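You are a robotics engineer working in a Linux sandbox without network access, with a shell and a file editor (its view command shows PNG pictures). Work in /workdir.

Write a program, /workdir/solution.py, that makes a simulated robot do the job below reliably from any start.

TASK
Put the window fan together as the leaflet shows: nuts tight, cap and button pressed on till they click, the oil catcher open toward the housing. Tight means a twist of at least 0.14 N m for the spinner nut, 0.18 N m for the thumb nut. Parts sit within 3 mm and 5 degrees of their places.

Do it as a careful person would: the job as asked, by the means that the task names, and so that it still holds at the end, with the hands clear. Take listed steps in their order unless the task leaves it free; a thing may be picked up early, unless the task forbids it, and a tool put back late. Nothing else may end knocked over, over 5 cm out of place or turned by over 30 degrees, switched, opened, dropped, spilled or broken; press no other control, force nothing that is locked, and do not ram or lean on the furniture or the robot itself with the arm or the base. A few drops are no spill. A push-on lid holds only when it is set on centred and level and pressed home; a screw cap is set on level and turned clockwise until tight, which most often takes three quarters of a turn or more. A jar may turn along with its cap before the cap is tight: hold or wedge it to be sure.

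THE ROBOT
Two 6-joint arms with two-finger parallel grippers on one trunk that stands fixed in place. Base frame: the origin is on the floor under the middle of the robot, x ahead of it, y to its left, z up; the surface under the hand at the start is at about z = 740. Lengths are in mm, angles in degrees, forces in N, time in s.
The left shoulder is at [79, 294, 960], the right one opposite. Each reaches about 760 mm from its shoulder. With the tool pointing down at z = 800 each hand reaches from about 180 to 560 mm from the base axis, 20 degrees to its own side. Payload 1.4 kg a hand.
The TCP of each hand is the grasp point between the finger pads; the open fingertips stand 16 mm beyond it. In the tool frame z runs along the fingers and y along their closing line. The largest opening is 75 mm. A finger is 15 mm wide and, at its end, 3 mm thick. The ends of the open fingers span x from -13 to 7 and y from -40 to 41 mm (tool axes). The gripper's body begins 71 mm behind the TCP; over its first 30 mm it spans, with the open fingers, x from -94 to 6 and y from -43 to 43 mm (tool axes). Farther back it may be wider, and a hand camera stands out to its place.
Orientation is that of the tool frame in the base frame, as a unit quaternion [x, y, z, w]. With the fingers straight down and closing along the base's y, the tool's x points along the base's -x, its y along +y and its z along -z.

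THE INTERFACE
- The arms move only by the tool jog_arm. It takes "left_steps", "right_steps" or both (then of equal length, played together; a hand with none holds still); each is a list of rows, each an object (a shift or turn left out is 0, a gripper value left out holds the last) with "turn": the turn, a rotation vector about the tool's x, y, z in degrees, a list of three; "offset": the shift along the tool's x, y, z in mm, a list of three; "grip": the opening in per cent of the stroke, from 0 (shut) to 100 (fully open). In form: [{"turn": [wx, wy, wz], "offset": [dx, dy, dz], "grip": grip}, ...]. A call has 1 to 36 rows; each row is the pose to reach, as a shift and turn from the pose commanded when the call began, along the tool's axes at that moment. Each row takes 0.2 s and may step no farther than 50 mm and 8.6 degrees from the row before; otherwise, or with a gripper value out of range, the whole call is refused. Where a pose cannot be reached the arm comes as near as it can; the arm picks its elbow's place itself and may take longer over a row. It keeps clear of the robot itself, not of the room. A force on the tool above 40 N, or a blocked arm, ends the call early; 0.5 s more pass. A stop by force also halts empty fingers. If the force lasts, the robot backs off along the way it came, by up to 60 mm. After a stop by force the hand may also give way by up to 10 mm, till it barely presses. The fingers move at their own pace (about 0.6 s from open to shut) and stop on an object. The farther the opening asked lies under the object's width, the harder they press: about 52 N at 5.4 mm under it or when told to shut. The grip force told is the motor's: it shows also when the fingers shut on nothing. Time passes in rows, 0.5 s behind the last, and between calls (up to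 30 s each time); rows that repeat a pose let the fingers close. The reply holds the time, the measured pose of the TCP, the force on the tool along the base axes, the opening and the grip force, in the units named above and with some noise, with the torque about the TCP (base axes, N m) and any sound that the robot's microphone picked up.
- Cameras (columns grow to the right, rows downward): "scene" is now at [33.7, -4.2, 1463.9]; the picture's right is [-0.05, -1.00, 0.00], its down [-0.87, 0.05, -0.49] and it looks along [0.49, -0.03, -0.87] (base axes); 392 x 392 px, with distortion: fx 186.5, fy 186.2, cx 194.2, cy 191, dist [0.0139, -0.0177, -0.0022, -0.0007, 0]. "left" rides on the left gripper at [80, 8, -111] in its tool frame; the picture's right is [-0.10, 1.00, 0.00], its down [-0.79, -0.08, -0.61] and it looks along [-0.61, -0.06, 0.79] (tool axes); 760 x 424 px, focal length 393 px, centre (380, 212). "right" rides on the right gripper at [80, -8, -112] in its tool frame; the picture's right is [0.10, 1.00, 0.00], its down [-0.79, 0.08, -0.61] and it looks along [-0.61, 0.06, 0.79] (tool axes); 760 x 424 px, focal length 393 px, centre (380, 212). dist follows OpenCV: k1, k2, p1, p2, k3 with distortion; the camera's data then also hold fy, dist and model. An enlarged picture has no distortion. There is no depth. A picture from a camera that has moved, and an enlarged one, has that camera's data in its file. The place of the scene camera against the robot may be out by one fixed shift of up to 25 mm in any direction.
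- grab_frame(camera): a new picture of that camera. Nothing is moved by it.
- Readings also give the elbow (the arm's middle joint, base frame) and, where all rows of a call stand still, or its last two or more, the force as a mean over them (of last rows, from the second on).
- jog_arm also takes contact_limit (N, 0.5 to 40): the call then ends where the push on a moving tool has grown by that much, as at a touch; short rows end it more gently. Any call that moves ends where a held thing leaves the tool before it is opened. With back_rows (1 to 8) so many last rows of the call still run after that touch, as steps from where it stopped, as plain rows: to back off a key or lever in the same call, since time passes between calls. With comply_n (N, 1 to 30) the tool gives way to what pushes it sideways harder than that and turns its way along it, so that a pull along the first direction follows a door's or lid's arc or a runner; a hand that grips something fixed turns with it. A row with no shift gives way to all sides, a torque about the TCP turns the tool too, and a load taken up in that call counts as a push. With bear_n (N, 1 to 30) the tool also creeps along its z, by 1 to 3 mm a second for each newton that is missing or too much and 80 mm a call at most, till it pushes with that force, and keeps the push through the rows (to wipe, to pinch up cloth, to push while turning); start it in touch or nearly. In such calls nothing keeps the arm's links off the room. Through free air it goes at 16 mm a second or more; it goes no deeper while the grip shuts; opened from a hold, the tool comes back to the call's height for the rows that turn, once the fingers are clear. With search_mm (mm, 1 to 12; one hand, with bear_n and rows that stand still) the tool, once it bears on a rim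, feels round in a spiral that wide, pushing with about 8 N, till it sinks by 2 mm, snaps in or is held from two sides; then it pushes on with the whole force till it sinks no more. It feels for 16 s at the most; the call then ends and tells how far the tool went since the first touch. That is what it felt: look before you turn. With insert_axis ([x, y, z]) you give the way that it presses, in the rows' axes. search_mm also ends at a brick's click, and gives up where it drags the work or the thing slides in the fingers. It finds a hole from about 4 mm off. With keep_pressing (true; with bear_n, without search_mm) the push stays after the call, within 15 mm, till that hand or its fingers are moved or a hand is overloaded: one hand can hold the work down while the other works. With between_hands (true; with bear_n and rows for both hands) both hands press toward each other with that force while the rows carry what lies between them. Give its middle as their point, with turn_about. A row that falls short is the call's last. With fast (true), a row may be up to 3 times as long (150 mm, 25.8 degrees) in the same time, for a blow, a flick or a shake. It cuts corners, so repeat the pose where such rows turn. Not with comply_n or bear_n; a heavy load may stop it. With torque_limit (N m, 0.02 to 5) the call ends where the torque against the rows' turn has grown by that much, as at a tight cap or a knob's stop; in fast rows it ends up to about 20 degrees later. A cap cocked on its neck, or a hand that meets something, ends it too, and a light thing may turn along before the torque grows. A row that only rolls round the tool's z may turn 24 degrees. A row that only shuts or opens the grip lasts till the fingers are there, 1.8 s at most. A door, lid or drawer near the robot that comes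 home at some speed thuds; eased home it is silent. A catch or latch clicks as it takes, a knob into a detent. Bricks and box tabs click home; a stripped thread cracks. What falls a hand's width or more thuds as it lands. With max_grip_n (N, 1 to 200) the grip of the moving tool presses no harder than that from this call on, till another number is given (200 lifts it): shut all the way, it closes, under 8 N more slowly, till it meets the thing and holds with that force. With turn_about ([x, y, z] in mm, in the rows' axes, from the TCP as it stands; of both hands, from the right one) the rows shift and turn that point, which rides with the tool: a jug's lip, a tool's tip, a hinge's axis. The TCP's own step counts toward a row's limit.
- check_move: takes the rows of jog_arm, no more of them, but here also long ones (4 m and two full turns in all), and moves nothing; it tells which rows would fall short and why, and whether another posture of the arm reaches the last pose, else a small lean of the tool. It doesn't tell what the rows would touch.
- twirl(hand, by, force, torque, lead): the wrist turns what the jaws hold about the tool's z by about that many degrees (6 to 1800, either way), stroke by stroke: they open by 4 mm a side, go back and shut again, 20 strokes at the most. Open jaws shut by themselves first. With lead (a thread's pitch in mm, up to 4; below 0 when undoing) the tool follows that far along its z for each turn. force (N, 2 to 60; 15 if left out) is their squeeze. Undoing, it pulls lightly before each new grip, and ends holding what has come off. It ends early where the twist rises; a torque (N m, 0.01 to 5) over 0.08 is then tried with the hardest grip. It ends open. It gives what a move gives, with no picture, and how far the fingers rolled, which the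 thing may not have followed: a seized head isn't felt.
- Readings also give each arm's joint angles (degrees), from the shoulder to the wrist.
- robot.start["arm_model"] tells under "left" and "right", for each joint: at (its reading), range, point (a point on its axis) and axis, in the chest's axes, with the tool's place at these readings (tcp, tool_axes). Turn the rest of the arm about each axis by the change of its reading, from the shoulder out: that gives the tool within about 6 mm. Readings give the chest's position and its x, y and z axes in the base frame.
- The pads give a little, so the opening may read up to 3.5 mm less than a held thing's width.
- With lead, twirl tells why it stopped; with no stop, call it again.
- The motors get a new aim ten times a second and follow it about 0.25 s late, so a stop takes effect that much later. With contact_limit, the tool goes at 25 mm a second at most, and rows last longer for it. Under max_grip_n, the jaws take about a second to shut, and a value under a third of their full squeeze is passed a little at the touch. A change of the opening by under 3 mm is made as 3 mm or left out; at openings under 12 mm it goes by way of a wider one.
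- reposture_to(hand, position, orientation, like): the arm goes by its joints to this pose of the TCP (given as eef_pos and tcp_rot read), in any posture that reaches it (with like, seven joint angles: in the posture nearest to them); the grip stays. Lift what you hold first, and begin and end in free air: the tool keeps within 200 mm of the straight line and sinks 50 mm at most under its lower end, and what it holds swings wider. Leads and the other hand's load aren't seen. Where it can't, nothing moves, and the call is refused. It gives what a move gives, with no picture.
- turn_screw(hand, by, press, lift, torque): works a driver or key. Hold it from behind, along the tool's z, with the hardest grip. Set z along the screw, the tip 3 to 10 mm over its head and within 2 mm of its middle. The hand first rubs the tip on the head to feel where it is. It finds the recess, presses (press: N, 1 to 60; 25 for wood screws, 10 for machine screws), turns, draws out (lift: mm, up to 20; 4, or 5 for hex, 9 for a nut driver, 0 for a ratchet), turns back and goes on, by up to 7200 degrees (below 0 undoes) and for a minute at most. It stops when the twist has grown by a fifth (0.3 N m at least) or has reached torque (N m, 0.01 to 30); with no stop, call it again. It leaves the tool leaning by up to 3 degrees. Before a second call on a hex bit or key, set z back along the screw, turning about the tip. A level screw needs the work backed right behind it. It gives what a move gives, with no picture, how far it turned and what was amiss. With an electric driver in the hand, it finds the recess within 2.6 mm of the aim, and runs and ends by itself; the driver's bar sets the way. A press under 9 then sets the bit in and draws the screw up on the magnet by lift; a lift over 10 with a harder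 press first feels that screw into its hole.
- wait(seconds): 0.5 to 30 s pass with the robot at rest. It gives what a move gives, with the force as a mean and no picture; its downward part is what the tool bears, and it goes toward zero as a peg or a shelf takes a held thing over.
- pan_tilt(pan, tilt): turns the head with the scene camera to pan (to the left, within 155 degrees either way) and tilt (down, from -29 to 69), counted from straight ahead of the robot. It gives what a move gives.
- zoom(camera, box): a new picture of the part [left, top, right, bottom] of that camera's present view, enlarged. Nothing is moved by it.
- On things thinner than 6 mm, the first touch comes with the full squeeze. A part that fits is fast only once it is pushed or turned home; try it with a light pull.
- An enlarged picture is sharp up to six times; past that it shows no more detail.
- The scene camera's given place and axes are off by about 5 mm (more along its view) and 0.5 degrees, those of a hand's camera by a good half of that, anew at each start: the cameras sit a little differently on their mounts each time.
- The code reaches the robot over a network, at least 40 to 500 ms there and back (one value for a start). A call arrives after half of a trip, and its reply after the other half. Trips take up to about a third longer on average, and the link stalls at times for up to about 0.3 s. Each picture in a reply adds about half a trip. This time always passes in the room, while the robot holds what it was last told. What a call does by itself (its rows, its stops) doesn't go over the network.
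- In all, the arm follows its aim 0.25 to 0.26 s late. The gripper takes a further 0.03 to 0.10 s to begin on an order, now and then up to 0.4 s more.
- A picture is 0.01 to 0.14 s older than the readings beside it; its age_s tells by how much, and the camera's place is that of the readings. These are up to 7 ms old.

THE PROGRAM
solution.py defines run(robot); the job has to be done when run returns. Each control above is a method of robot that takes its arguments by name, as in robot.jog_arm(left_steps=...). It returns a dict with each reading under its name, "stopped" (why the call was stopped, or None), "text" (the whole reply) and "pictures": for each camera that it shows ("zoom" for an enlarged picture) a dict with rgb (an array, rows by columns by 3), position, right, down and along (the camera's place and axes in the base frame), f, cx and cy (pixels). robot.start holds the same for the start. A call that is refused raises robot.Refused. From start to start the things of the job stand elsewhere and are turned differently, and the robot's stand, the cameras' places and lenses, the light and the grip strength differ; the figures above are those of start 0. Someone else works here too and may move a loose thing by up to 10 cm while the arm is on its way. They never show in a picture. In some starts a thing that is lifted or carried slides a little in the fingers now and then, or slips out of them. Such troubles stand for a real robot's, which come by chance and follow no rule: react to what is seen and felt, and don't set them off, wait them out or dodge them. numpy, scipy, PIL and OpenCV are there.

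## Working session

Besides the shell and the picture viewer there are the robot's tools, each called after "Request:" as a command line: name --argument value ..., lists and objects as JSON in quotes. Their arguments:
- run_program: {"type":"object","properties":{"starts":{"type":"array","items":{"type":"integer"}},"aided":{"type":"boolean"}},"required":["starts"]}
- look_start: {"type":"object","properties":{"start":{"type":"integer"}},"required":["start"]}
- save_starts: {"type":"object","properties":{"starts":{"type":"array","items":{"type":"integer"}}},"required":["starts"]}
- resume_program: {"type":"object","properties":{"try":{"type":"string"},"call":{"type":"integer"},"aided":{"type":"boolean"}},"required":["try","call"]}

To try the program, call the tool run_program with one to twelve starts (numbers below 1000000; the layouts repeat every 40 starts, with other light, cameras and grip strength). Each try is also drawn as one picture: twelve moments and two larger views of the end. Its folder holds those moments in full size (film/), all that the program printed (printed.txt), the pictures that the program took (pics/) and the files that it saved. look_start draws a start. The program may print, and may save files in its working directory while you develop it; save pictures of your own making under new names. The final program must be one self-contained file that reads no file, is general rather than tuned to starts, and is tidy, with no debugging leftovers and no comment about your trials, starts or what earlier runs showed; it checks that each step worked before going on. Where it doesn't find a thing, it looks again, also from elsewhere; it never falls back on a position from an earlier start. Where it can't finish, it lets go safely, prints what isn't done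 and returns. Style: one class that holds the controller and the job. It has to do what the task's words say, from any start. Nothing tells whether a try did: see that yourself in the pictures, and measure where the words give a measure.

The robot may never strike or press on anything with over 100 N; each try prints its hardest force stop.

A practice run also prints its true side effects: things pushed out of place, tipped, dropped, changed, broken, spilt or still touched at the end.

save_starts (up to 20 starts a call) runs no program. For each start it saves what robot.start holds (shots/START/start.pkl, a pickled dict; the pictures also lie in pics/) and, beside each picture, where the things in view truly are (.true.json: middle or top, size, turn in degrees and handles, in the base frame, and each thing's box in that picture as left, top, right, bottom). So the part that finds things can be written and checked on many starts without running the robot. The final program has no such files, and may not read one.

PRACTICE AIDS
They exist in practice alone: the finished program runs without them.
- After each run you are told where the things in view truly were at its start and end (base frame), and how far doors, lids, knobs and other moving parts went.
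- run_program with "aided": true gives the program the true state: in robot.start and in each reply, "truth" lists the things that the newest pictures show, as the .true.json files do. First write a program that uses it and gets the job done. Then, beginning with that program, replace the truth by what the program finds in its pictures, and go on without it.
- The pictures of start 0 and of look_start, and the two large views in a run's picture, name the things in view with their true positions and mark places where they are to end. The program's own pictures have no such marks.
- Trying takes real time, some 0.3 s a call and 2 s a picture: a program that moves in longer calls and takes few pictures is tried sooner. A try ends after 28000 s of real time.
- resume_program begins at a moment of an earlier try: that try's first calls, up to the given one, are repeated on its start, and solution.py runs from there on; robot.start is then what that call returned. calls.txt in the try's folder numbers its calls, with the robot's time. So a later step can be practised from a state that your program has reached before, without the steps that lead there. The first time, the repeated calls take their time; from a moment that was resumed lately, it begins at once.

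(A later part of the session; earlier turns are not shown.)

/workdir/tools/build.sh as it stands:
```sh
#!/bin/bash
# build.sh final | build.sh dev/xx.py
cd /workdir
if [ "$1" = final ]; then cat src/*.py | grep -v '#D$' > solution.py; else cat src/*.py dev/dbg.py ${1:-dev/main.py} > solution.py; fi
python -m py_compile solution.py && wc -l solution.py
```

```bash
cd /workdir; cat src/f_look.py src/g_plan.py
```

```text
    # ------------------------------------------------------------ looking

    def zoom(self, name, whole, point, radius):
        """An enlarged picture of what lies within `radius` of a point; `whole` tells how that camera sees."""
        half = whole.size / whole.size[1] * np.clip(radius * pixels_per_mm(whole, point), whole.size[1] / 12, whole.size[1] / 2)
        if half[1] > 0.45 * whole.size[1]:
            return self.call("grab_frame", camera=name)["pictures"][name]
        middle = np.clip(project(whole, point), half, whole.size - half)
        return self.call("zoom", camera=name, box=np.r_[middle - half, middle + half].tolist())["pictures"]["zoom"]

    def scene_view(self, point, radius):
        view, whole = new_view(self.zoom("scene", self.overview, point, radius), self.scene), self.overview
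        pixels = grid(*(range(5, size - 5, 6) for size in view.size))[None]
        gain = (sample(cv2.blur(view.rgb, (5, 5)), pixels) + 1) / (sample(whole.rgb, (pixels - view.centre) * whole.f / view.f + whole.centre) + 1)
        view.table = whole.table * np.median(gain[0], 0)
        return view

    def hand_view(self, arm, point=UP, radius=1e4):
        camera = Record(pose=arm.tool @ true_mount(arm.hand, arm.errors))
        return new_view(self.zoom(arm.hand, new_view(self.robot.start["pictures"][arm.hand], camera), point, radius), camera)

    def screens(self, *without):
        """All that may hide an edge."""
        grippers = [Record(shape=gripper_shape(round(arm.held.width if arm.held else arm.opening)), pose=arm.tool) for arm in self.arms]
        return grippers + self.obstacles(*without, *self.fixtures, *self.boards)

    def levels(self, part, point, radius):
        """The heights of the surfaces all round a point."""
        heights = np.arange(TABLE + 130, TABLE - 1, -1.0)
        probes = circle(radius, 0, 12) + point * (1, 1, 0)
        under = [*self.boards, self.housing, *(other for other in self.parts if other.placed)]
        gaps = clearance(shifts((probes[:, None] + heights[:, None] * UP).reshape(-1, 3)), np.zeros((1, 4)),
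                         [thing for thing in under if thing is not part and thing.pose is not None])
        return heights[(gaps.reshape(len(probes), -1) < 0.5).argmax(1)]

    def rests(self, part, point):
        """The poses in which a part may lie where the scene camera sees a point, each with how far it may lean."""
        eye = self.scene.pose[:3, 3]
        flat = {level for level in {*self.levels(part, point, part.radius + 30), *self.levels(part, point, 3)}
                if level in self.levels(part, at_height(eye, point, level + part.middle[2]), 5)} or {TABLE}
        flat |= {BOARD_TOP + 8} if part.name == "red washer" else set()
        ground = self.levels(part, point, part.radius + 6)
        downhill = -unit((ground == BOARD_TOP) @ circle(1, 0, 12))
        for lying, lean in rest_turns(part):
            leaning = 0.01 < abs(lying[2, 2]) < 0.999
            if leaning and (TABLE not in ground or unit(lying[:2, 2]) @ downhill[:2] < 0.6):
                continue
            for level in {TABLE} if leaning else flat:
                middle = at_height(eye, point, level - carry(lying, part.body - part.middle)[:, 2].min())
                yield pose(middle) @ lying @ pose(-part.middle), lean

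    def locate(self, view, part, rests, reach, tries):
        """Tries some poses of a part, shifted by up to `reach`, on a view; gives the best guess."""
        screens, moves, guesses = self.screens(part), flat_moves(reach, reach / 6), []
        for T, lean in rests:
            move, score = best_move(view, Record(shape=part.shape, pose=T), moves, reach / 8, screens)
            spread = (reach, reach, 0.01 if part is self.housing else 1.5, lean, lean, 10)
            guesses.append((score, guess(part.shape, move @ T, spread, pose(carry(move @ T, part.middle)))))
        ranked = [option for _, option in sorted(guesses, key=lambda g: -g[0])]
        leans = [round(option.pose[2, 2], 3) for option in ranked]
        guesses = [option for k, option in enumerate(ranked) if k < tries or leans.index(leans[k]) == k]
        for option in guesses:
            fit([view], [option], np.array([5, 3, 2, 1.3, 1.1]) * (1.5 if part.band else 1), screens)
        guesses.sort(key=lambda g: -max(g.support, 1) * g.match * (1.0 if g.pose[2, 2] > 0.99 else 0.9))
        if view.size[0] > 400: D("  options", *[f"{angle(g.pose[:3, 2], UP):.0f}/{heading(g.pose[:3, 2]):.0f}:{g.support:.0f},{g.match:.2f}" for g in guesses[:3]], level=2)  #D
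        return guesses[0]

    def survey(self):
        """Seeks the housing and the loose parts with the scene camera. What isn't found is left without a pose."""
        wanted = [part for part in self.parts if not part.placed]
        self.park()
        self.overview = new_view(self.call("grab_frame", camera="scene")["pictures"]["scene"], self.scene)
        bare = project(self.overview, grid(range(220, 330, 10), range(-450, 450, 10), (TABLE,)))
        self.overview.table = np.median(sample(self.overview.rgb, bare[None])[0], 0)
        tiles = [self.scene_view(np.r_[xy, BOARD_TOP], 0.272 * carry(inverse(self.scene.pose), np.r_[xy, BOARD_TOP])[2]) for xy in TILES]
        self.chart = table_chart(tiles)
        for part in wanted:
            self.forget(part)
        if self.housing.pose is None or not self.watch_housing():
            self.find_housing(tiles)
        if not self.boards:
            self.calibrate_scene()
            self.chart = table_chart(tiles)
        for part in sorted(wanted, key=lambda p: -p.radius):
            self.find(part, tiles)

    @staticmethod
    def forget(part, doubt=False):
        """Drops a part's pose; with `doubt`, what is seen there is less likely to be taken for the part again."""
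        if part.pose is not None:
            part.last, part.pose = part.pose @ pose(part.middle), None
            part.doubts += [part.last[:3, 3]] * doubt

    def odds(self, part, point):
        """How likely a part is to lie at a point, whatever shows there."""
        ahead, aside, _ = carry(inverse(self.fixtures[-1].pose), point) if self.boards else UP
        stayed = part.last is not None and np.linalg.norm(point - part.last[:3, 3]) < 15
        doubts = sum(np.linalg.norm(point - doubt) < 30 for doubt in part.doubts) + (ahead > 165 or abs(aside) > 480)
        return (1.5 if stayed else 1.0) * 0.3 ** doubts

    def right_way_round(self, part, T):
        """Which side of a square part is its top: the upper one or, if it has toppled off a board, the outer one."""
        if part.last is not None and np.linalg.norm(carry(T, part.middle) - part.last[:3, 3]) < 25:
            return like(part, T, part.last)
        places = [carry(inverse(board.home), T[:3, 3])[:2] for board in self.boards]
        outward = min((place - place.clip(-BOARD_HALF, BOARD_HALF) for place in places), key=np.linalg.norm)
        return max((T @ turn(z=a) for a in range(0, 360, 90)), key=lambda option: -option[:3, 1] @ np.r_[unit(outward), 3])

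    def find(self, part, tiles):
        taken, best, T = covered(self.chart, self.obstacles(*self.boards, self.fixtures[0])), 0.0, None
        spots = list(likely_spots(self.chart, part, taken, 2 if part.band else 4))
        if part.last is not None:
            last = at_height(self.chart.eye, part.last[:3, 3], CHART_CORNER[2])
            spots = [last, *(spot for spot in spots if np.linalg.norm(spot - last) > 0.4 * min(part.radius, 30))]
        for spot in spots:
            view = max(tiles, key=lambda tile: margin(tile, project(tile, spot)))
            found = self.locate(view, part, self.rests(part, spot), 15 if part.band else part.radius / 2, 3)
            face = carry(found.pose, part.middle + part.face)
            cells = chart_cells(self.chart, face).clip(0, np.subtract(CHART_SIZE, 1))
            colour = (likeness(hues(view, project(view, face)[None])[0], part.colour) * (1 - 0.7 * taken[tuple(cells.T)])).mean()
            score = colour * found.match ** 2
            D("  spot", part.name, spot[:2], "match", found.match, "colour", colour, level=2)  #D
            if score > 0.1 and score * self.odds(part, face.mean(0)) > best:
                best, T = score * self.odds(part, face.mean(0)), found.pose
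        part.pose = self.right_way_round(part, T) if best and part.turns == 4 else T
        D("found", part.name, best, WHERE(part), level=2 - (best < 0.3))  #D

    def find_housing(self, tiles):
        self.set_housing(None)
        self.find(self.housing, tiles)
        require(self.housing.pose is not None, "the housing isn't to be seen")
        view, housing = self.seek_flat(self.housing, 160, 10)
        if not self.boards:
            fit([view], [housing], (6, 4, 2), cameras=[self.scene])
        options = [guess(housing.shape, housing.pose @ turn(z=a), ON_TABLE) for a in range(0, 360, 90)]
        for option in options:
            fit([view], [option], (3, 2))
        self.set_housing(max(options, key=lambda g: g.support).pose)

    def inspect(self, arm, part):
        """Looks closely at a lying part with a hand's camera, and a little wider if it doesn't show."""
        middle = carry(part.pose, part.middle)
        for reach in (8, 24):
            view = self.hand_view(arm, middle, reach + (37 if part.name == "fan wheel" else 1.5 * part.radius + 6))
            if part.band:
                found = self.locate(view, part, [(move @ part.pose, 3.0) for move in flat_moves(reach, reach)], reach / 2, 9)
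            else:
                tipped = [(about(middle, turn(*tilt)) @ part.pose, 10.0) for tilt in circle(18, 0, 6)]
                found = self.locate(view, part, [(part.pose, 3.0), *tipped, *self.rests(part, middle)], reach, 6)
            free = guess(part.shape, found.pose, (5, 5, 5, 10, 10, 10), pose(carry(found.pose, part.middle)))
            fit([view], [free], (3, 2, 2, 1.3, 1.1 * (1.5 if part.band else 1)), self.screens(part))
            D("  free", found.support, free.support, free.step.round(1), level=2)  #D
            found = free if free.support > 1.08 * found.support else found
            SHOW(view, [found], "inspect")  #D
            if found.match > 0.6:
                part.pose = like(part, found.pose, part.pose)
                D("inspect", part.name, found.match, WHERE(part))  #D
                return
            D("MISS", part.name, found.match)  #D
        self.forget(part, doubt=True)
        raise RuntimeError("it isn't where it was")

    def held_guess(self, arm):
        return guess(arm.held.shape, arm.held.pose, (4, 0.7, 4, 2, 10, 2), arm.tool @ pose(PAD_POINT))

    def measure_grasp(self, arm):
        """Sees how a part sits in the fingers; tells whether it is still there."""
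        part = arm.held
        view, screens = self.hand_view(arm, carry(part.pose, part.middle), 1.3 * part.radius + 10), self.screens(part)
        slides, options = shifts(grid(range(-9, 10), (0,), range(-9, 10)) @ arm.tool[:3, :3].T), [self.held_guess(arm) for _ in range(6)]
        for option, tilt in zip(options, (0, -12, 12, -26, 26)):
            option.pose = option.frame @ turn(y=tilt) @ inverse(option.frame) @ option.pose
            option.first = option.pose = best_move(view, option, slides, 0.7, screens)[0] @ option.pose
        for option in options:
            fit([view], [option], (4, 2.5, 1.5, 1, 0.6), screens)
        found = max(options, key=lambda g: g.support)
        SHOW(view, [found], "held")  #D
        D("held", part.name, found.match, to_six(inverse(found.frame) @ found.pose @ inverse(part.pose) @ found.frame), arm.opening)  #D
        if found.match > 0.5:
            part.pose, arm.grasp = found.pose, inverse(arm.tool) @ found.pose
        return found.match > 0.5

    def sight_fan(self, arm, part, option):
        """Sees a part and the fan together. Fits the guess of the part; gives its seat as this arm sees it, or None."""
        middle, seat = carry(option.pose, part.middle), self.housing.pose @ part.seat
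        mouth = carry(seat, part.middle * (part.turns == 4)) + UP * part.engage
        views = [self.hand_view(arm)] + [self.hand_view(arm, (mouth + middle) / 2, part.radius + 24) for _ in range(not part.band)]
        things = [self.housing, *(other for other in self.parts if other.placed and other.turns == 2 and other is not part)]
        screens, whole = self.screens(part, *things), Record(shape=things[-1].shape, pose=things[-1].pose)
        fits = []
        for move in (np.eye(4), best_move(views[0], whole, flat_moves(12, 1.5), 1.5, [*screens, option])[0]):
            guesses = [guess(thing.shape, move @ thing.pose, (3, 3, 1, 0.2, 0.2, 1), pose(mouth)) for thing in things]
            fits.append([*guesses, guess(option.shape, option.first, option.spread, option.frame)])
            fit(views, fits[-1], (5, 3, 2, 1.3, 1), screens)
        *guesses, found = max(fits, key=lambda guesses: sum(g.support for g in guesses))
        base = guesses[-1 if part.name == "guard cap" else 0]
        for k, view in enumerate(views): SHOW(view, [found, *guesses], f"seat{k}")  #D
        D(" seat", *[x for g, t in zip(guesses, things) for x in (t.name[-5:], g.match, int(g.seen), to_six(pose(-mouth) @ g.pose @ inverse(t.pose) @ pose(mouth))[[0, 1, 2, 5]].round(1))], "part", found.match, found.step.round(1))  #D
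        base, thing = max(zip(guesses, things), key=lambda pair: pair[0].match + 0.25 * (pair[0] is base))
        if base.seen < 25:
            return found, seat
        return found, base.pose @ inverse(thing.pose) @ seat if base.match > 0.5 else None

    def seek_flat(self, thing, radius, reach):
        """Finds something that lies flat on the table within `reach` of where it is thought to be; gives view and guess."""
        view, screens = self.scene_view(carry(thing.pose, thing.middle), radius + reach), self.screens(thing)
        options = [Record(shape=thing.shape, pose=thing.pose @ turn(z=a)) for a in np.arange(-reach, reach + 1, 5) * 0.3]
        (move, _), option = max(((best_move(view, o, flat_moves(reach, 3), 2.5, screens), o) for o in options), key=lambda m: m[0][1])
        found = guess(thing.shape, move @ option.pose, ON_TABLE)
        fit([view], [found], (7, 5, 3, 2), screens)
        SHOW(view, [found], "flat")  #D
        return view, found

    def board_spots(self):
        """About where the board on either side of the housing lies."""
        wood = likeness(self.chart.hues, BOARD_COLOUR)
        size = tuple(int(2 * half / CHART_STEP) for half in BOARD_HALF[::-1])
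        score = 2 * cv2.blur(wood, size) - 1.2 * cv2.blur(wood, (size[0] + 20, size[1] + 20))
        for side in (1, -1):
            beside = np.abs(self.chart.points[..., 1] - self.housing.pose[1, 3] - 300 * side) < 130
            yield shift(*self.chart.points[beside][score[beside].argmax()][:2], TABLE)

    # ------------------------------------------------------------ calibrating

    def calibrate_scene(self):
        """Corrects the scene camera's height and lean by the housing and the boards, which lie flat on the table."""
        view, housing = self.seek_flat(self.housing, 160, 10)
        shape = add_box(new_shape(6.0), (*-BOARD_HALF, 0), (*BOARD_HALF, BOARD_TOP - TABLE), 1.0)
        views, boards = zip(*(self.seek_flat(Record(shape=shape, pose=T, middle=UP), 175, 45) for T in self.board_spots()))
        fit([view, *views], [housing, *boards], (6, 4, 3, 2), cameras=[self.scene])
        self.housing.pose, self.boards = housing.pose, [Record(shape=shape, pose=board.pose, home=board.pose, middle=UP) for board in boards]
        leaflet = add_solid(new_shape(), corners((BOARD_HALF[0] + 10, -225, 0), (BOARD_HALF[0] + 150, 225, 330)))
        self.fixtures.append(Record(shape=leaflet, pose=between(boards[0].pose, boards[1].pose, 0.5)))
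        D("scene", np.array([b.match for b in boards]), self.scene.step, housing.match, WHERE(self.housing, True))  #D

    def watch_housing(self, reach=10):
        """Finds the housing anew near where it was."""
        found = self.seek_flat(self.housing, 150, reach)[1]
        if found.match > 0.6:
            self.set_housing(found.pose)
        D("watch", found.match, WHERE(self.housing))  #D
        return found.match > 0.6

    def sees_housing(self, arm):
        """Whether a hand's camera shows the housing about where it is thought to be."""
        view, screens = self.hand_view(arm), self.screens(self.housing)
        move = best_move(view, self.housing, flat_moves(12, 2), 2, screens)[0]
        housing = guess(self.housing.shape, move @ self.housing.pose, (5, 5, 5, 1, 1, 1))
        fit([view], [housing], (8, 5, 3, 2), screens)
        D("sees", housing.match, to_six(inverse(self.housing.pose) @ housing.pose).round(1))  #D
        return housing.match > 0.55

    def set_housing(self, T):
        self.housing.pose = T
        for part in self.parts:
            if part.placed:
                part.pose = None if T is None else T @ part.seat

    def calibrate_mount(self, arm):
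        """Finds how the hand's camera sits by the outline of the open fingers."""
        view = self.hand_view(arm)
        view.camera = guess(None, view.camera.pose, ERROR_SPREAD[12:], view.camera.pose)
        fingers = guess(gripper_shape(STROKE, solid=False), arm.tool, [0.001] * 6)
        fit([view], [fingers], (9, 6, 4, 2, 1, 1), cameras=[view.camera])
        if fingers.match > 0.6:
            arm.errors[12:] = view.camera.step
        arm.mount = arm.errors[12:].copy(), np.array([0.6, 0.6, 0.6, 0.25, 0.25, 0.25] if fingers.match > 0.6 else ERROR_SPREAD[12:])
        D("mount", arm.hand, view.camera.step, fingers.match)  #D

    def viewpoints(self, arm, count):
        """Tool poses from which the hand's camera sees the housing, in postures as unlike as may be."""
        target, mount = carry(self.housing.pose, UP * HOUSING_TOP), true_mount(arm.hand, arm.errors)
        bearing, tools = heading(target - arm_base(arm.hand)), []
        for yaw, tilt, lean, distance in grid(range(-90, 91, 30), (-20, 0, 20, 35), (-20, 0, 20), (240, 310)):
            T = tool_down(bearing + yaw, tilt) @ turn(x=lean)
            tools.append(pose(target - carry(T @ mount, distance * unit((0, -0.2, 1)))) @ T)
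        tools = np.array(tools)
        joints, spare = self.reach(arm, tools)
        free = (spare > 14) & (joints[:, 2] > 42) & (clearance(tools, gripper_balls(STROKE), self.obstacles(), 40) > 38)
        tools, joints = tools[free], joints[free] / (1, 1, 1.5, 1, 0.7, 2)
        used = [sighting.bent / (1, 1, 1.5, 1, 0.7, 2) for sighting in arm.sightings]
        for _ in range(count):
            apart = np.linalg.norm(joints[:, None] - (used or [joints.mean(0)]), axis=2).min(1)
            choice = apart.argmax() if used else apart.argmin()
            used.append(joints[choice])
            yield tools[choice]

    def calibrate_arm(self, arm, count):
        """Looks at the housing from several postures and fits the arm's errors to where its camera truly was."""
        self.make_way(arm)
        before = self.housing.pose, list(arm.sightings), arm.errors
        for tool in self.viewpoints(arm, count):
            self.travel(arm, tool, STROKE)
            view, screens = self.hand_view(arm), self.screens(self.housing)[:2]
            housing, eye = guess(self.housing.shape, self.housing.pose, [1] * 6), view.camera.pose
            span = np.linspace(-1, 1, 25) * (12 if len(arm.sightings) < 3 else 4)
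            moves = np.array([eye @ turn(*angles) @ inverse(eye) for angles in grid(span, span, span[6:19:3])])
            housing = guess(housing.shape, best_move(view, housing, moves, span[-1] / 4, screens)[0] @ housing.pose, (15, 15, 15, 4, 4, 4))
            fit([view], [housing], (12, 9, 6, 4, 2, 1.5), screens)
            SHOW(view, [housing], "cal")  #D
            D("  sight", arm.hand, arm.links, "match", housing.match, housing.seen, to_six(inverse(self.housing.pose) @ housing.pose), level=2)  #D
            if housing.match > 0.65:
                frame = pose(housing.pose[:3, 3])
                arm.sightings.append(Record(bent=arm.links + sag(arm.hand, arm.links), seen=inverse(eye) @ frame,
                                            truly=self.housing.pose @ inverse(housing.pose) @ frame,
                                            weights=np.linalg.inv(np.linalg.cholesky(np.linalg.inv(housing.information) + np.diag(SIGHTING_NOISE ** 2)))))
                self.fit_errors(arm)
        self.park()
        if not self.watch_housing() or np.linalg.norm((self.housing.pose - before[0])[:3, 3]) > 3:
            arm.sightings, arm.errors = before[1:]
            raise RuntimeError("the housing isn't where it was")

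    def fit_errors(self, arm):
        def misses(errors):
            mount, (fitted, spread) = true_mount(arm.hand, errors), arm.mount
            at_start = true_tool(arm.hand, arm.first, errors)[:3, 3] - arm_frames(arm.hand, arm.first)[-1][:3, 3]
            pads = inverse(mount)[:3, 3] - inverse(true_mount(arm.hand, np.r_[errors[:12], fitted]))[:3, 3]
            rows = [s.weights @ to_six(inverse(s.truly) @ true_tool(arm.hand, s.bent, errors) @ mount @ s.seen) for s in arm.sightings]
            rows = [row / (1 + row @ row / 40) ** 0.25 for row in rows]
            return np.concatenate([(errors - USUAL_ERRORS) / ERROR_SPREAD, at_start / 10, 2 * pads / spread[:3],
                                   (errors[15:] - fitted[3:]) / spread[3:], *rows])

        result = least_squares(misses, arm.errors, x_scale=ERROR_SPREAD, method="lm", max_nfev=120)
        arm.errors = result.x
        arm.tool = self.tool_at(arm, arm.links)
        D("  errors", arm.errors, "chi", np.sqrt((result.fun[27:] ** 2).mean()), level=2)  #D

    # ------------------------------------------------------------ choosing grasps

    def awkwardness(self, arm, tools, opening, things, rise):
        """A cost for each tool pose, reached from `rise` above: it grows with lean, and near joint limits and things."""
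        shape, tools = tools.shape[:-2], tools.reshape(-1, 4, 4)
        cost = np.full(len(tools), np.inf)
        keep = np.flatnonzero((tools[:, 2, 2] < -0.45) & (np.abs(tools[:, 2, 1]) < 0.55))
        low = tools[keep]
        high = shifts(rise * way_off(low)) @ low
        joints, spare = self.reach(arm, low)
        spare, across = np.minimum(spare, self.reach(arm, high)[1]), (-SIDE[arm.hand] * joints[:, 0] - 45).clip(0)
        keep, low, high, spare, across = (a[spare > 6] for a in (keep, low, high, spare, across))
        gap = clearance(low, gripper_balls(opening), things, 5.0)
        keep, low, high, spare, across, gap = (a[gap > 0.8] for a in (keep, low, high, spare, across, gap))
        gap = np.minimum(gap, clearance(high, gripper_balls(opening), self.fixtures, 5.0)).clip(0.01)
        lean = np.degrees(np.arccos(-low[:, 2, 2].clip(-1, 1)))
        cost[keep] = (lean / 30) ** 2 + lean / 60 + 8 * np.abs(low[:, 2, 1]) + 12 / spare + 3 / gap + across / 20
        return cost.reshape(shape)

    def hidden_share(self, arm, part, tools):
        """How much of a lying part other things hide from the camera of a hand that is about to take it."""
        eyes = (shifts(HOVER * way_off(tools)) @ tools @ true_mount(arm.hand, arm.errors))[:, :3, 3]
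        frames = [(thing.shape, inverse(thing.pose)) for thing in self.obstacles(part, *self.boards, *self.fixtures)]
        return np.mean([np.any([hidden(shape, carry(T, point), carry(T, eyes)) for shape, T in frames], 0)
                        for point in carry(part.pose, part.middle) + circle(part.radius, 0, 6)], 0)

    def station(self, part, T, seated=False):
        """For a pose of a part: what each way of holding it costs there, by arm, and the tool pose that does so."""
        tools, things = T @ grasps_of(part), [*self.obstacles(part), Record(shape=part.shape, pose=T)]
        opening, rise = (part.width + 8, part.engage + 22) if seated else (part.width + 12, HOVER)
        fall = shift(z=5 * (seated and not part.fastening))
        cost = np.array([self.awkwardness(arm, fall @ tools, opening, things, rise) for arm in self.arms])
        cost += 0.12 * (part.grips[:, 2] - part.grips[:, 2].min())[:, None, None, None]
        if T is part.pose and not part.band:
            for arm, costs in zip(self.arms, cost):
                costs[np.isfinite(costs)] += 8 * self.hidden_share(arm, part, tools[np.isfinite(costs)])
        if seated and isinstance(part.fastening, float):
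            cost = np.mean([np.roll(cost, k, 3) for k in range(7)], 0)
        best = cost.argmin(3)[:, :, :, None]
        return Record(cost=np.take_along_axis(cost, best, 3) * (2 if seated and part.fastening else 1), seated=seated,
                      tools=np.take_along_axis(tools[None], best[..., None, None], 3))

    def free_spots(self, part):
        """Where a part may be put down: one place near it and one that both arms reach."""
        spots, size = [], np.linalg.norm(part.body[:, :2], axis=1).max()
        bare = cv2.blur(np.maximum(*(likeness(self.chart.hues, colour) for colour in (TABLE_COLOUR, BOARD_COLOUR))), (41, 41))
        points = grid(range(230, 520, 30), range(-480, 481, 30), (BOARD_TOP + 6,))
        rim = np.r_[circle(size, 0), circle(size / 2, 0, 12), circle(0, 0, 1)]
        room = clearance(shifts(points + 100 * UP), np.c_[rim, np.zeros(len(rim))],
                         [Record(shape=t.shape, pose=shift(z=100) @ t.pose) for t in self.obstacles(part, *self.boards)], 70)
        for point, free in zip(points[room > 20], room[room > 20]):
            inside = max((BOARD_HALF - np.abs(carry(inverse(board.pose), point)[:2])).min() for board in self.boards)
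            if inside > 45 or inside < -part.radius - 25 and bare[tuple(chart_cells(self.chart, point))] > 0.3:
                spots.append((np.r_[point[:2], BOARD_TOP if inside > 0 else TABLE], 70 - min(free, 1.5 * abs(inside))))
        def stretch(spot):
            return [max(0, abs(np.linalg.norm((spot - arm_base(hand))[:2]) - 330) - 50) for hand in SIDE]
        for trouble in (lambda spot: min(stretch(spot)) + 0.2 * np.linalg.norm(spot - part.pose[:3, 3]), lambda spot: max(stretch(spot))):
            if spots:
                yield min(spots, key=lambda s: trouble(s[0]) + 2 * s[1])[0]

    def plan(self, part):
        """The next carry of a part: to its seat or, to take it anew, to a free spot. Gives the arm and both tool poses."""
        start, goal = self.station(part, part.pose), self.station(part, self.housing.pose @ part.seat, True)
        best, stations = ((start.cost + goal.cost).min(), goal), []
        yaws = np.array([turn(z=a) for a in range(0, 360, 45)])
        flat, on_side = yaws[:{2: 4, 4: 8}.get(part.turns, 1)], [] if part.band else yaws @ turn(x=-90)
        first, second = (on_side, flat @ turn(x=180 * (part.pose[2, 2] < 0))) if part.turns == 4 else (flat, on_side)
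        for lyings, good in ((first, 11), (second, 40)):
            if best[0] < good:
                break
            for spot, lying in itertools.product(self.free_spots(part), lyings):
                middle = spot - UP * carry(lying, part.body - part.middle)[:, 2].min()
                stations.append(self.station(part, pose(middle) @ lying @ pose(-part.middle)))
            drops = [self.leaning(station) for station in stations] if not part.band else stations
            rest = np.array([(station.cost + goal.cost).min() for station in stations])
            rest = [min(own, *((station.cost + drop.cost).min() + other for drop, other in zip(drops, rest)))
                    for station, own in zip(stations, rest)]
            best = min([best, *(((start.cost + drop.cost).min() + own, drop) for drop, own in zip(drops, rest))], key=lambda b: b[0])
        D("plan", part.name, best[0], "direct", (start.cost + goal.cost).min(), "pick", start.cost.min(), "place", goal.cost.min(), best[1].seated)  #D
        if not np.isfinite(best[0]):
            self.forget(part, doubt=True)
            raise RuntimeError("no hand can take it as it lies")
        way = np.unravel_index((start.cost + best[1].cost).argmin(), start.cost.shape)
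        D("  way", self.arms[way[0]].hand, part.grips[way[1]], way[2] * 5 - 180, self.reach(self.arms[way[0]], start.tools[way])[0].round(), self.reach(self.arms[way[0]], best[1].tools[way])[0].round())  #D
        return Record(arm=self.arms[way[0]], grasp=inverse(part.pose) @ start.tools[way], end=best[1].tools[way], seated=best[1].seated)

    @staticmethod
    def leaning(station):
        """The same station for a small part that may be let go leaning a little, and settles by itself."""
        costs = np.array([np.roll(station.cost, k, 2) + abs(k) for k in range(-2, 3)])
        tools, best = np.array([np.roll(station.tools, k, 2) for k in range(-2, 3)]), costs.argmin(0)[None]
        return Record(cost=costs.min(0), tools=np.take_along_axis(tools, best[..., None, None], 0)[0], seated=False)

    def stroke_for(self, part):
        """The arm and the tool poses, 10 degrees apart, for a long clockwise stroke round a nut that is nearly home."""
        tools, best = (self.housing.pose @ part.seat @ grasps_of(part))[-1, 36:46, ::-1, 0], (-np.inf, None, None)
        for arm in self.arms:
            costs = self.awkwardness(arm, tools, part.width + 9, self.obstacles(part), 25)
            for ring, cost in zip(tools.reshape(-1, 36, 4, 4), costs.reshape(-1, 36)):
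                for first, count in itertools.product(np.flatnonzero(np.isfinite(cost)), range(5, 23)):
                    run = np.arange(first, first + count) % 36
                    merit = -40 / count - cost[run].max()
                    if merit > best[0]:
                        best = merit, arm, ring[run]
        require(best[1], "no hand can turn it")
        return best[1:]
```

```bash
cd /workdir; cat dev/dbg.py dev/main.py; cat tools/s.sh tools/l.sh; ls tmp/STOP; tools/build.sh; df -h /workdir | tail -1
```

```text
# ---- dev only
import pickle as _pk, os as _os, time as _time, traceback as _tb
np.set_printoptions(precision=2,suppress=True,linewidth=250)
G=Record(n=0,t=0,truth={},off=np.eye(4),f=None,log=None,level=2,show=True,dir='.',replay=False,cap=1350)
def D(*a,level=1):
    if G.f is None: G.f=open(G.dir+'/dbg.txt','w')
    print(f'{G.n}'+'.'*(level-1),*[f'{x:.2f}' if isinstance(x,(float,np.floating)) else ' '.join(str(x).split()).replace('[ ','[') if isinstance(x,np.ndarray) else x for x in a],file=G.f); G.f.flush()
def SHOW(view,things,tag):
    if not G.show: return
    im=np.ascontiguousarray(view.rgb[...,::-1].astype(np.uint8))
    for t,c in zip(things,((0,0,255),(0,200,0),(255,0,255),(255,100,0))*9):
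        for u in traced(view,t)[1]: cv2.circle(im,(int(u[0]*16),int(u[1]*16)),12,c,-1,cv2.LINE_AA,4)
    cv2.imwrite(f'{G.dir}/o{G.n:04d}_{tag}.jpg',im)
def WHERE(part,gauge=False):
    if part.pose is None: return 'NONE'
    H=part.name=='housing'; T=part.pose@pose((0,-21,59.5) if H else part.middle); ts=G.truth.get('window fan housing' if H else part.name)
    s=f'{T[:3,3].round(1)} tilt {angle(T[:3,2],UP):.0f} dir {heading(T[:3,2]):.0f} yaw {heading(T[:3,0]):.1f}'
    if ts:
        t=min(ts,key=lambda t:np.linalg.norm(t['centre']-T[:3,3]))
        if gauge: G.off=pose((*t['centre'][:2],0))@turn(z=wrap(t['yaw']-heading(T[:3,0]))*.5)@pose((*-T[:2,3],0))
        s+=f" | err {(carry(G.off,T[:3,3])-t['centre']).round(1)} tilt {t['tilt']} yaw {t['yaw']}"
    return ' '.join(s.split())
def _note(r):
    G.t=r.get('t',G.t); by={}
    if 'left_eef_pos' in r: G.r=r
    for t in r.get('truth') or (): by.setdefault(t['name'],[]).append(t)
    for k,v in by.items():
        if k=='thumb nut' and len(v)==1: v=v+sorted(G.truth.get(k,[]),key=lambda t:-np.linalg.norm(np.subtract(t['centre'],v[0]['centre'])))[:1]
        G.truth[k]=v
def _pack(r):
    r=dict(r); r['pictures']={k:{**v,'rgb':cv2.imencode('.png',np.asarray(v['rgb']),[cv2.IMWRITE_PNG_COMPRESSION,1])[1].tobytes()} for k,v in r.get('pictures',{}).items()}; return r
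def SNAP(s):
    arms=[{**{k:v for k,v in vars(a).items() if k!='sightings'},'held':[k for k,p in enumerate(s.parts) if p is a.held]} for a in s.arms]
    return dict(n=G.n,arms=arms,parts=[(p.pose,p.placed) for p in s.parts],housing=s.housing.pose,boards=[(b.pose,b.home) for b in s.boards],scene=s.scene and s.scene.pose,fixtures=[f.pose for f in s.fixtures],off=G.off,truth=G.truth)
class Rec:
    def __init__(s,robot):
        s.t0=_time.time(); s.snap=open('snap.pkl','wb'); s.robot=robot; s.start=robot.start; s.Refused=robot.Refused; G.log=open('log.pkl','wb'); _pk.dump(('start',{},_pack(robot.start)),G.log); _note(robot.start)
    def __getattr__(s,name):
        def f(**kw):
            G.n+=1
            if hasattr(G,'s') and (name!='jog_arm' or G.n%5==0): _pk.dump(SNAP(G.s),s.snap); s.snap.flush()
            if G.n>G.cap: raise KeyError('call cap')
            try: r=getattr(s.robot,name)(**kw)
            except s.Refused as e: _pk.dump((name,kw,str(e)),G.log); D('REFUSED',name,e); raise
            _pk.dump((name,kw,_pack(r)),G.log); G.log.flush(); _note(r); _os.path.exists('/workdir/tmp/STOP') and 1/0
            if name not in('zoom','grab_frame','check_move'):
                x=[l for l in r['text'].split('\n') if l.split(':')[0] not in s.start and 'allow a turn' not in l and 'mean force' not in l and 'stops so far' not in l]
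                if x: D('TEXT',x)
            return r
        return f
def TRUEZ(part):
    ts=G.truth.get(part.name); h=G.truth.get('window fan housing')
    if not ts or not h: return ''
    H=pose((*h[0]['centre'][:2],745))@turn(z=h[0]['yaw'])@shift(y=21); c=carry(H@part.seat,part.middle); t=min(ts,key=lambda t:np.linalg.norm(t['centre']-c))
    return f"T{(t['centre']-c).round().astype(int).tolist()}/{t['tilt']}/{t['yaw']:.0f}".replace(' ','')
def run(robot):
  try:
    s=FanAssembly(robot if G.replay else Rec(robot)); G.s=s; s.assemble()
    v=s.scene_view(s.housing.pose[:3,3]+60*UP,160); SHOW(v,[],'end'); D('END',*[TRUEZ(p) for p in s.parts])
  except Exception: D(_tb.format_exc())
#!/bin/bash
# s.sh run : short summary of each start
for d in /workdir/runs/$1_start*; do echo "== $(basename $d) $(grep DONE $d/dbg.txt | awk '{printf "%s ",$1}')"; grep -E 'TROUBLE|TEXT|Error|TIGHT|board|REFUSED|^[0-9]* found|line ' $d/dbg.txt | grep -v -E 'heard: (snap|click).\]|torque grew' | cut -c1-${2:-170} | head -${3:-14}; grep END $d/dbg.txt | sed -E 's#/-?[0-9]+( |$)# #g'; done
#!/bin/bash
# l.sh run start from to [all]
awk -v a=$3 -v b=$4 '$1+0>=a && $1+0<=b' /workdir/runs/$1_start$2/dbg.txt | if [ -z "$5" ]; then grep -v '^[0-9]*\.'; else cat; fi | cut -c1-170
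1913 solution.py
/dev/vda        252G  3.5G   78G   5% /ls: cannot access 'tmp/STOP': No such file or directory
```

Request:
run_program --starts '[0,1,2,5,8,13,15]' --aided true

```text
start 0: the program ran to its end; ended at 1708 s after 907 calls; force stops 0; side effects: none; picture: runs/016_start0/film.png
truly, at the start (base frame, mm): window fan housing middle [567.0, -35.0, 799.0], turned -84.0 degrees; brass spacer middle [263.0, 256.0, 746.0], turned -143.0 degrees; grease ring middle [681.0, 306.0, 776.0], turned -109.0 degrees; fan wheel middle [477.0, 181.0, 765.0], turned -90.0 degrees; red washer middle [674.0, 135.0, 760.0], turned -90.0 degrees; fan guard middle [589.0, -365.0, 780.0], turned 95.0 degrees; oil catcher middle [353.0, 356.0, 753.0], turned -93.0 degrees; spinner nut middle [364.0, -190.0, 753.0], turned 22.0 degrees; thumb nut middle [390.0, -240.0, 752.0], turned -101.0 degrees; thumb nut middle [414.0, -296.0, 758.0], turned 109.0 degrees; guard cap middle [342.0, -347.0, 746.0], turned 89.0 degrees; speed button middle [493.0, -197.0, 760.0], turned 70.0 degrees; fan wheel board middle [564.0, 240.0, 751.0], turned -90.0 degrees; fan guard board middle [564.0, -330.0, 745.0], turned -90.0 degrees
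truly, at the end (base frame, mm): window fan housing middle [460.0, -44.0, 799.0], turned -85.0 degrees; grease ring middle [481.0, -44.0, 796.0], turned -150.0 degrees; fan wheel middle [481.0, -44.0, 793.0], turned -149.0 degrees; fan guard middle [482.0, -43.0, 837.0], turned 95.0 degrees; oil catcher middle [359.0, -13.0, 775.0], turned -86.0 degrees; spinner nut middle [481.0, -43.0, 826.0], turned 94.0 degrees; thumb nut middle [405.0, -132.0, 854.0], turned 14.0 degrees; thumb nut middle [557.0, 47.0, 854.0], turned -114.0 degrees; guard cap middle [482.0, -43.0, 867.0], turned 163.0 degrees; speed button middle [355.0, -88.0, 786.0], turned -87.0 degrees
The fan is put together.

start 1: the program ran to its end; ended at 2011 s after 958 calls; force stops 0; side effects: none; picture: runs/016_start1/film.png
truly, at the start (base frame, mm): window fan housing middle [544.0, -95.0, 799.0], turned -90.0 degrees; brass spacer middle [313.0, 276.0, 746.0], turned -175.0 degrees; grease ring middle [678.0, 275.0, 776.0], turned -90.0 degrees; fan wheel middle [428.0, 133.0, 765.0], turned -54.0 degrees; red washer middle [680.0, 89.0, 760.0], turned -89.0 degrees; fan guard middle [633.0, -357.0, 780.0], turned -89.0 degrees; oil catcher middle [484.0, 318.0, 775.0], turned -35.0 degrees; spinner nut middle [408.0, -236.0, 759.0], turned 111.0 degrees; thumb nut middle [482.0, -264.0, 758.0], turned -125.0 degrees; thumb nut middle [398.0, -412.0, 753.0], turned -82.0 degrees; guard cap middle [483.0, -409.0, 756.0], turned -155.0 degrees; speed button middle [374.0, -506.0, 750.0], turned 176.0 degrees; fan guard board middle [578.0, -378.0, 745.0], turned -89.0 degrees
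truly, at the end (base frame, mm): window fan housing middle [467.0, -90.0, 799.0], turned -89.0 degrees; grease ring middle [487.0, -91.0, 796.0], turned -133.0 degrees; fan wheel middle [490.0, -91.0, 793.0], turned -84.0 degrees; fan guard middle [489.0, -90.0, 837.0], turned -89.0 degrees; oil catcher middle [369.0, -53.0, 775.0], turned -89.0 degrees; spinner nut middle [488.0, -90.0, 826.0], turned -37.0 degrees; thumb nut middle [570.0, -6.0, 854.0], turned -144.0 degrees; thumb nut middle [407.0, -174.0, 854.0], turned 162.0 degrees; guard cap middle [489.0, -90.0, 867.0], turned -85.0 degrees; speed button middle [360.0, -127.0, 786.0], turned -93.0 degrees
The fan is put together.

start 2: the program ran to its end; ended at 1559 s after 944 calls; force stops 0; side effects: fan nut on the floor; picture: runs/016_start2/film.png
truly, at the start (base frame, mm): window fan housing middle [550.0, 39.0, 799.0], turned -87.0 degrees; brass spacer middle [518.0, 224.0, 756.0], turned -169.0 degrees; grease ring middle [638.0, 456.0, 776.0], turned -172.0 degrees; fan wheel middle [376.0, 306.0, 762.0], turned 110.0 degrees; red washer middle [674.0, 235.0, 760.0], turned -90.0 degrees; fan guard middle [618.0, -357.0, 780.0], turned 133.0 degrees; oil catcher middle [476.0, 481.0, 775.0], turned -20.0 degrees; spinner nut middle [493.0, -117.0, 763.0], turned -136.0 degrees; thumb nut middle [390.0, -125.0, 752.0], turned -80.0 degrees; thumb nut middle [345.0, -186.0, 748.0], turned -69.0 degrees; guard cap middle [392.0, -243.0, 754.0], turned 69.0 degrees; speed button middle [370.0, -368.0, 750.0], turned 129.0 degrees; red lacquer tray middle [434.0, -685.0, 749.0], turned -90.0 degrees; fan guard board middle [564.0, -230.0, 745.0], turned -90.0 degrees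; fan wheel board middle [564.0, 340.0, 751.0], turned -90.0 degrees
truly, at the end (base frame, mm): window fan housing middle [466.0, 51.0, 799.0], turned -87.0 degrees; grease ring middle [485.0, 52.0, 796.0], turned 133.0 degrees; fan wheel middle [488.0, 52.0, 793.0], turned -32.0 degrees; fan guard middle [487.0, 51.0, 837.0], turned 93.0 degrees; oil catcher middle [476.0, 481.0, 775.0], turned -20.0 degrees; spinner nut middle [487.0, 52.0, 826.0], turned -113.0 degrees; thumb nut middle [565.0, 139.0, 854.0], turned -13.0 degrees; guard cap middle [392.0, -243.0, 754.0], turned 69.0 degrees; speed button middle [370.0, -368.0, 750.0], turned 129.0 degrees
Not done: thumb nut, guard cap, oil catcher, speed button. With the first of these, it isn't to be seen.

start 5: the program ran to its end; ended at 1803 s after 918 calls; force stops 0; side effects: none; picture: runs/016_start5/film.png
truly, at the start (base frame, mm): window fan housing middle [568.0, -130.0, 799.0], turned -91.0 degrees; brass spacer middle [277.0, 51.0, 746.0], turned 39.0 degrees; grease ring middle [694.0, 208.0, 776.0], turned 165.0 degrees; fan wheel middle [444.0, 89.0, 765.0], turned 0.0 degrees; red washer middle [674.0, 35.0, 760.0], turned -90.0 degrees; fan guard middle [619.0, -410.0, 780.0], turned -90.0 degrees; oil catcher middle [414.0, 265.0, 775.0], turned 45.0 degrees; spinner nut middle [481.0, -280.0, 759.0], turned -103.0 degrees; thumb nut middle [353.0, -441.0, 748.0], turned 89.0 degrees; thumb nut middle [514.0, -554.0, 758.0], turned -75.0 degrees; guard cap middle [447.0, -393.0, 756.0], turned -60.0 degrees; speed button middle [359.0, -324.0, 750.0], turned -90.0 degrees; fan guard board middle [564.0, -430.0, 745.0], turned -90.0 degrees; fan wheel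 board middle [564.0, 140.0, 751.0], turned -90.0 degrees
truly, at the end (base frame, mm): window fan housing middle [468.0, -139.0, 799.0], turned -96.0 degrees; grease ring middle [489.0, -142.0, 796.0], turned 131.0 degrees; fan wheel middle [491.0, -140.0, 793.0], turned -14.0 degrees; fan guard middle [490.0, -142.0, 837.0], turned -96.0 degrees; oil catcher middle [375.0, -90.0, 775.0], turned 176.0 degrees; spinner nut middle [489.0, -142.0, 826.0], turned 112.0 degrees; thumb nut middle [581.0, -68.0, 854.0], turned -147.0 degrees; thumb nut middle [398.0, -215.0, 854.0], turned 104.0 degrees; guard cap middle [490.0, -142.0, 867.0], turned 144.0 degrees; speed button middle [357.0, -162.0, 786.0], turned 93.0 degrees
The fan is put together.

start 8: the program ran to its end; ended at 2504 s after 1346 calls; force stops 0; side effects: none; picture: runs/016_start8/film.png
truly, at the start (base frame, mm): window fan housing middle [648.0, -34.0, 799.0], turned -88.0 degrees; brass spacer middle [523.0, 365.0, 756.0], turned 77.0 degrees; grease ring middle [771.0, 343.0, 776.0], turned 140.0 degrees; fan wheel middle [444.0, 207.0, 759.0], turned -141.0 degrees; red washer middle [776.0, 155.0, 760.0], turned -90.0 degrees; fan guard middle [723.0, -290.0, 780.0], turned -90.0 degrees; oil catcher middle [469.0, 358.0, 765.0], turned -129.0 degrees; spinner nut middle [482.0, -314.0, 753.0], turned -68.0 degrees; thumb nut middle [455.0, -231.0, 748.0], turned 90.0 degrees; thumb nut middle [450.0, -399.0, 748.0], turned 102.0 degrees; guard cap middle [546.0, -459.0, 753.0], turned -23.0 degrees; speed button middle [575.0, -229.0, 760.0], turned 170.0 degrees
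truly, at the end (base frame, mm): window fan housing middle [451.0, -25.0, 799.0], turned -80.0 degrees; grease ring middle [473.0, -22.0, 796.0], turned 70.0 degrees; fan wheel middle [470.0, -20.0, 793.0], turned 86.0 degrees; fan guard middle [472.0, -22.0, 837.0], turned -80.0 degrees; oil catcher middle [347.0, -3.0, 775.0], turned 100.0 degrees; spinner nut middle [472.0, -21.0, 826.0], turned 21.0 degrees; thumb nut middle [404.0, -117.0, 854.0], turned 175.0 degrees; thumb nut middle [539.0, 75.0, 854.0], turned -116.0 degrees; guard cap middle [472.0, -22.0, 867.0], turned 108.0 degrees; speed button middle [350.0, -78.0, 786.0], turned -142.0 degrees
The fan is put together.

start 13: the program ran to its end; ended at 1779 s after 998 calls; force stops 0; side effects: none; picture: runs/016_start13/film.png
truly, at the start (base frame, mm): window fan housing middle [544.0, -95.0, 799.0], turned -90.0 degrees; brass spacer middle [410.0, 288.0, 756.0], turned -80.0 degrees; grease ring middle [659.0, 316.0, 775.0], turned 162.0 degrees; fan wheel middle [415.0, 123.0, 765.0], turned 33.0 degrees; red washer middle [674.0, 85.0, 760.0], turned -90.0 degrees; fan guard middle [637.0, -455.0, 780.0], turned -1.0 degrees; oil catcher middle [497.0, 374.0, 753.0], turned -9.0 degrees; spinner nut middle [505.0, -440.0, 763.0], turned 111.0 degrees; thumb nut middle [377.0, -277.0, 748.0], turned -54.0 degrees; thumb nut middle [451.0, -229.0, 752.0], turned -152.0 degrees; guard cap middle [401.0, -498.0, 756.0], turned 140.0 degrees; speed button middle [348.0, -435.0, 750.0], turned 142.0 degrees; fan wheel board middle [564.0, 190.0, 751.0], turned -90.0 degrees; fan guard board middle [564.0, -380.0, 745.0], turned -90.0 degrees
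truly, at the end (base frame, mm): window fan housing middle [462.0, -94.0, 799.0], turned -90.0 degrees; grease ring middle [484.0, -94.0, 796.0], turned 108.0 degrees; fan wheel middle [483.0, -93.0, 793.0], turned 14.0 degrees; fan guard middle [484.0, -94.0, 837.0], turned 90.0 degrees; oil catcher middle [363.0, -56.0, 775.0], turned -178.0 degrees; spinner nut middle [483.0, -94.0, 826.0], turned -177.0 degrees; thumb nut middle [400.0, -177.0, 854.0], turned 5.0 degrees; thumb nut middle [565.0, -10.0, 854.0], turned 173.0 degrees; guard cap middle [484.0, -94.0, 867.0], turned 110.0 degrees; speed button middle [354.0, -130.0, 786.0], turned -58.0 degrees
The fan is put together.

start 15: the program ran to its end; ended at 2206 s after 1255 calls; force stops 0; side effects: none; picture: runs/016_start15/film.png
truly, at the start (base frame, mm): window fan housing middle [594.0, -95.0, 799.0], turned -90.0 degrees; brass spacer middle [353.0, 147.0, 746.0], turned -49.0 degrees; grease ring middle [716.0, 237.0, 776.0], turned -175.0 degrees; fan wheel middle [477.0, 110.0, 765.0], turned 82.0 degrees; red washer middle [724.0, 85.0, 760.0], turned -90.0 degrees; fan guard middle [717.0, -465.0, 779.0], turned -87.0 degrees; oil catcher middle [549.0, 275.0, 775.0], turned -90.0 degrees; spinner nut middle [429.0, -474.0, 753.0], turned -130.0 degrees; thumb nut middle [408.0, -330.0, 748.0], turned -145.0 degrees; thumb nut middle [416.0, -262.0, 748.0], turned 71.0 degrees; guard cap middle [503.0, -488.0, 756.0], turned -146.0 degrees; speed button middle [564.0, -219.0, 752.0], turned 178.0 degrees; fan wheel board middle [614.0, 190.0, 751.0], turned -90.0 degrees
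truly, at the end (base frame, mm): window fan housing middle [465.0, -92.0, 799.0], turned -89.0 degrees; grease ring middle [486.0, -92.0, 796.0], turned 145.0 degrees; fan wheel middle [485.0, -91.0, 793.0], turned 73.0 degrees; fan guard middle [487.0, -92.0, 837.0], turned -89.0 degrees; oil catcher middle [366.0, -54.0, 775.0], turned -178.0 degrees; spinner nut middle [486.0, -92.0, 826.0], turned -40.0 degrees; thumb nut middle [568.0, -7.0, 854.0], turned -93.0 degrees; thumb nut middle [404.0, -176.0, 854.0], turned 145.0 degrees; guard cap middle [487.0, -92.0, 867.0], turned -85.0 degrees; speed button middle [567.0, -207.0, 752.0], turned 171.0 degrees
Not done: speed button. With the first of these, no hand can take it as it lies.
```

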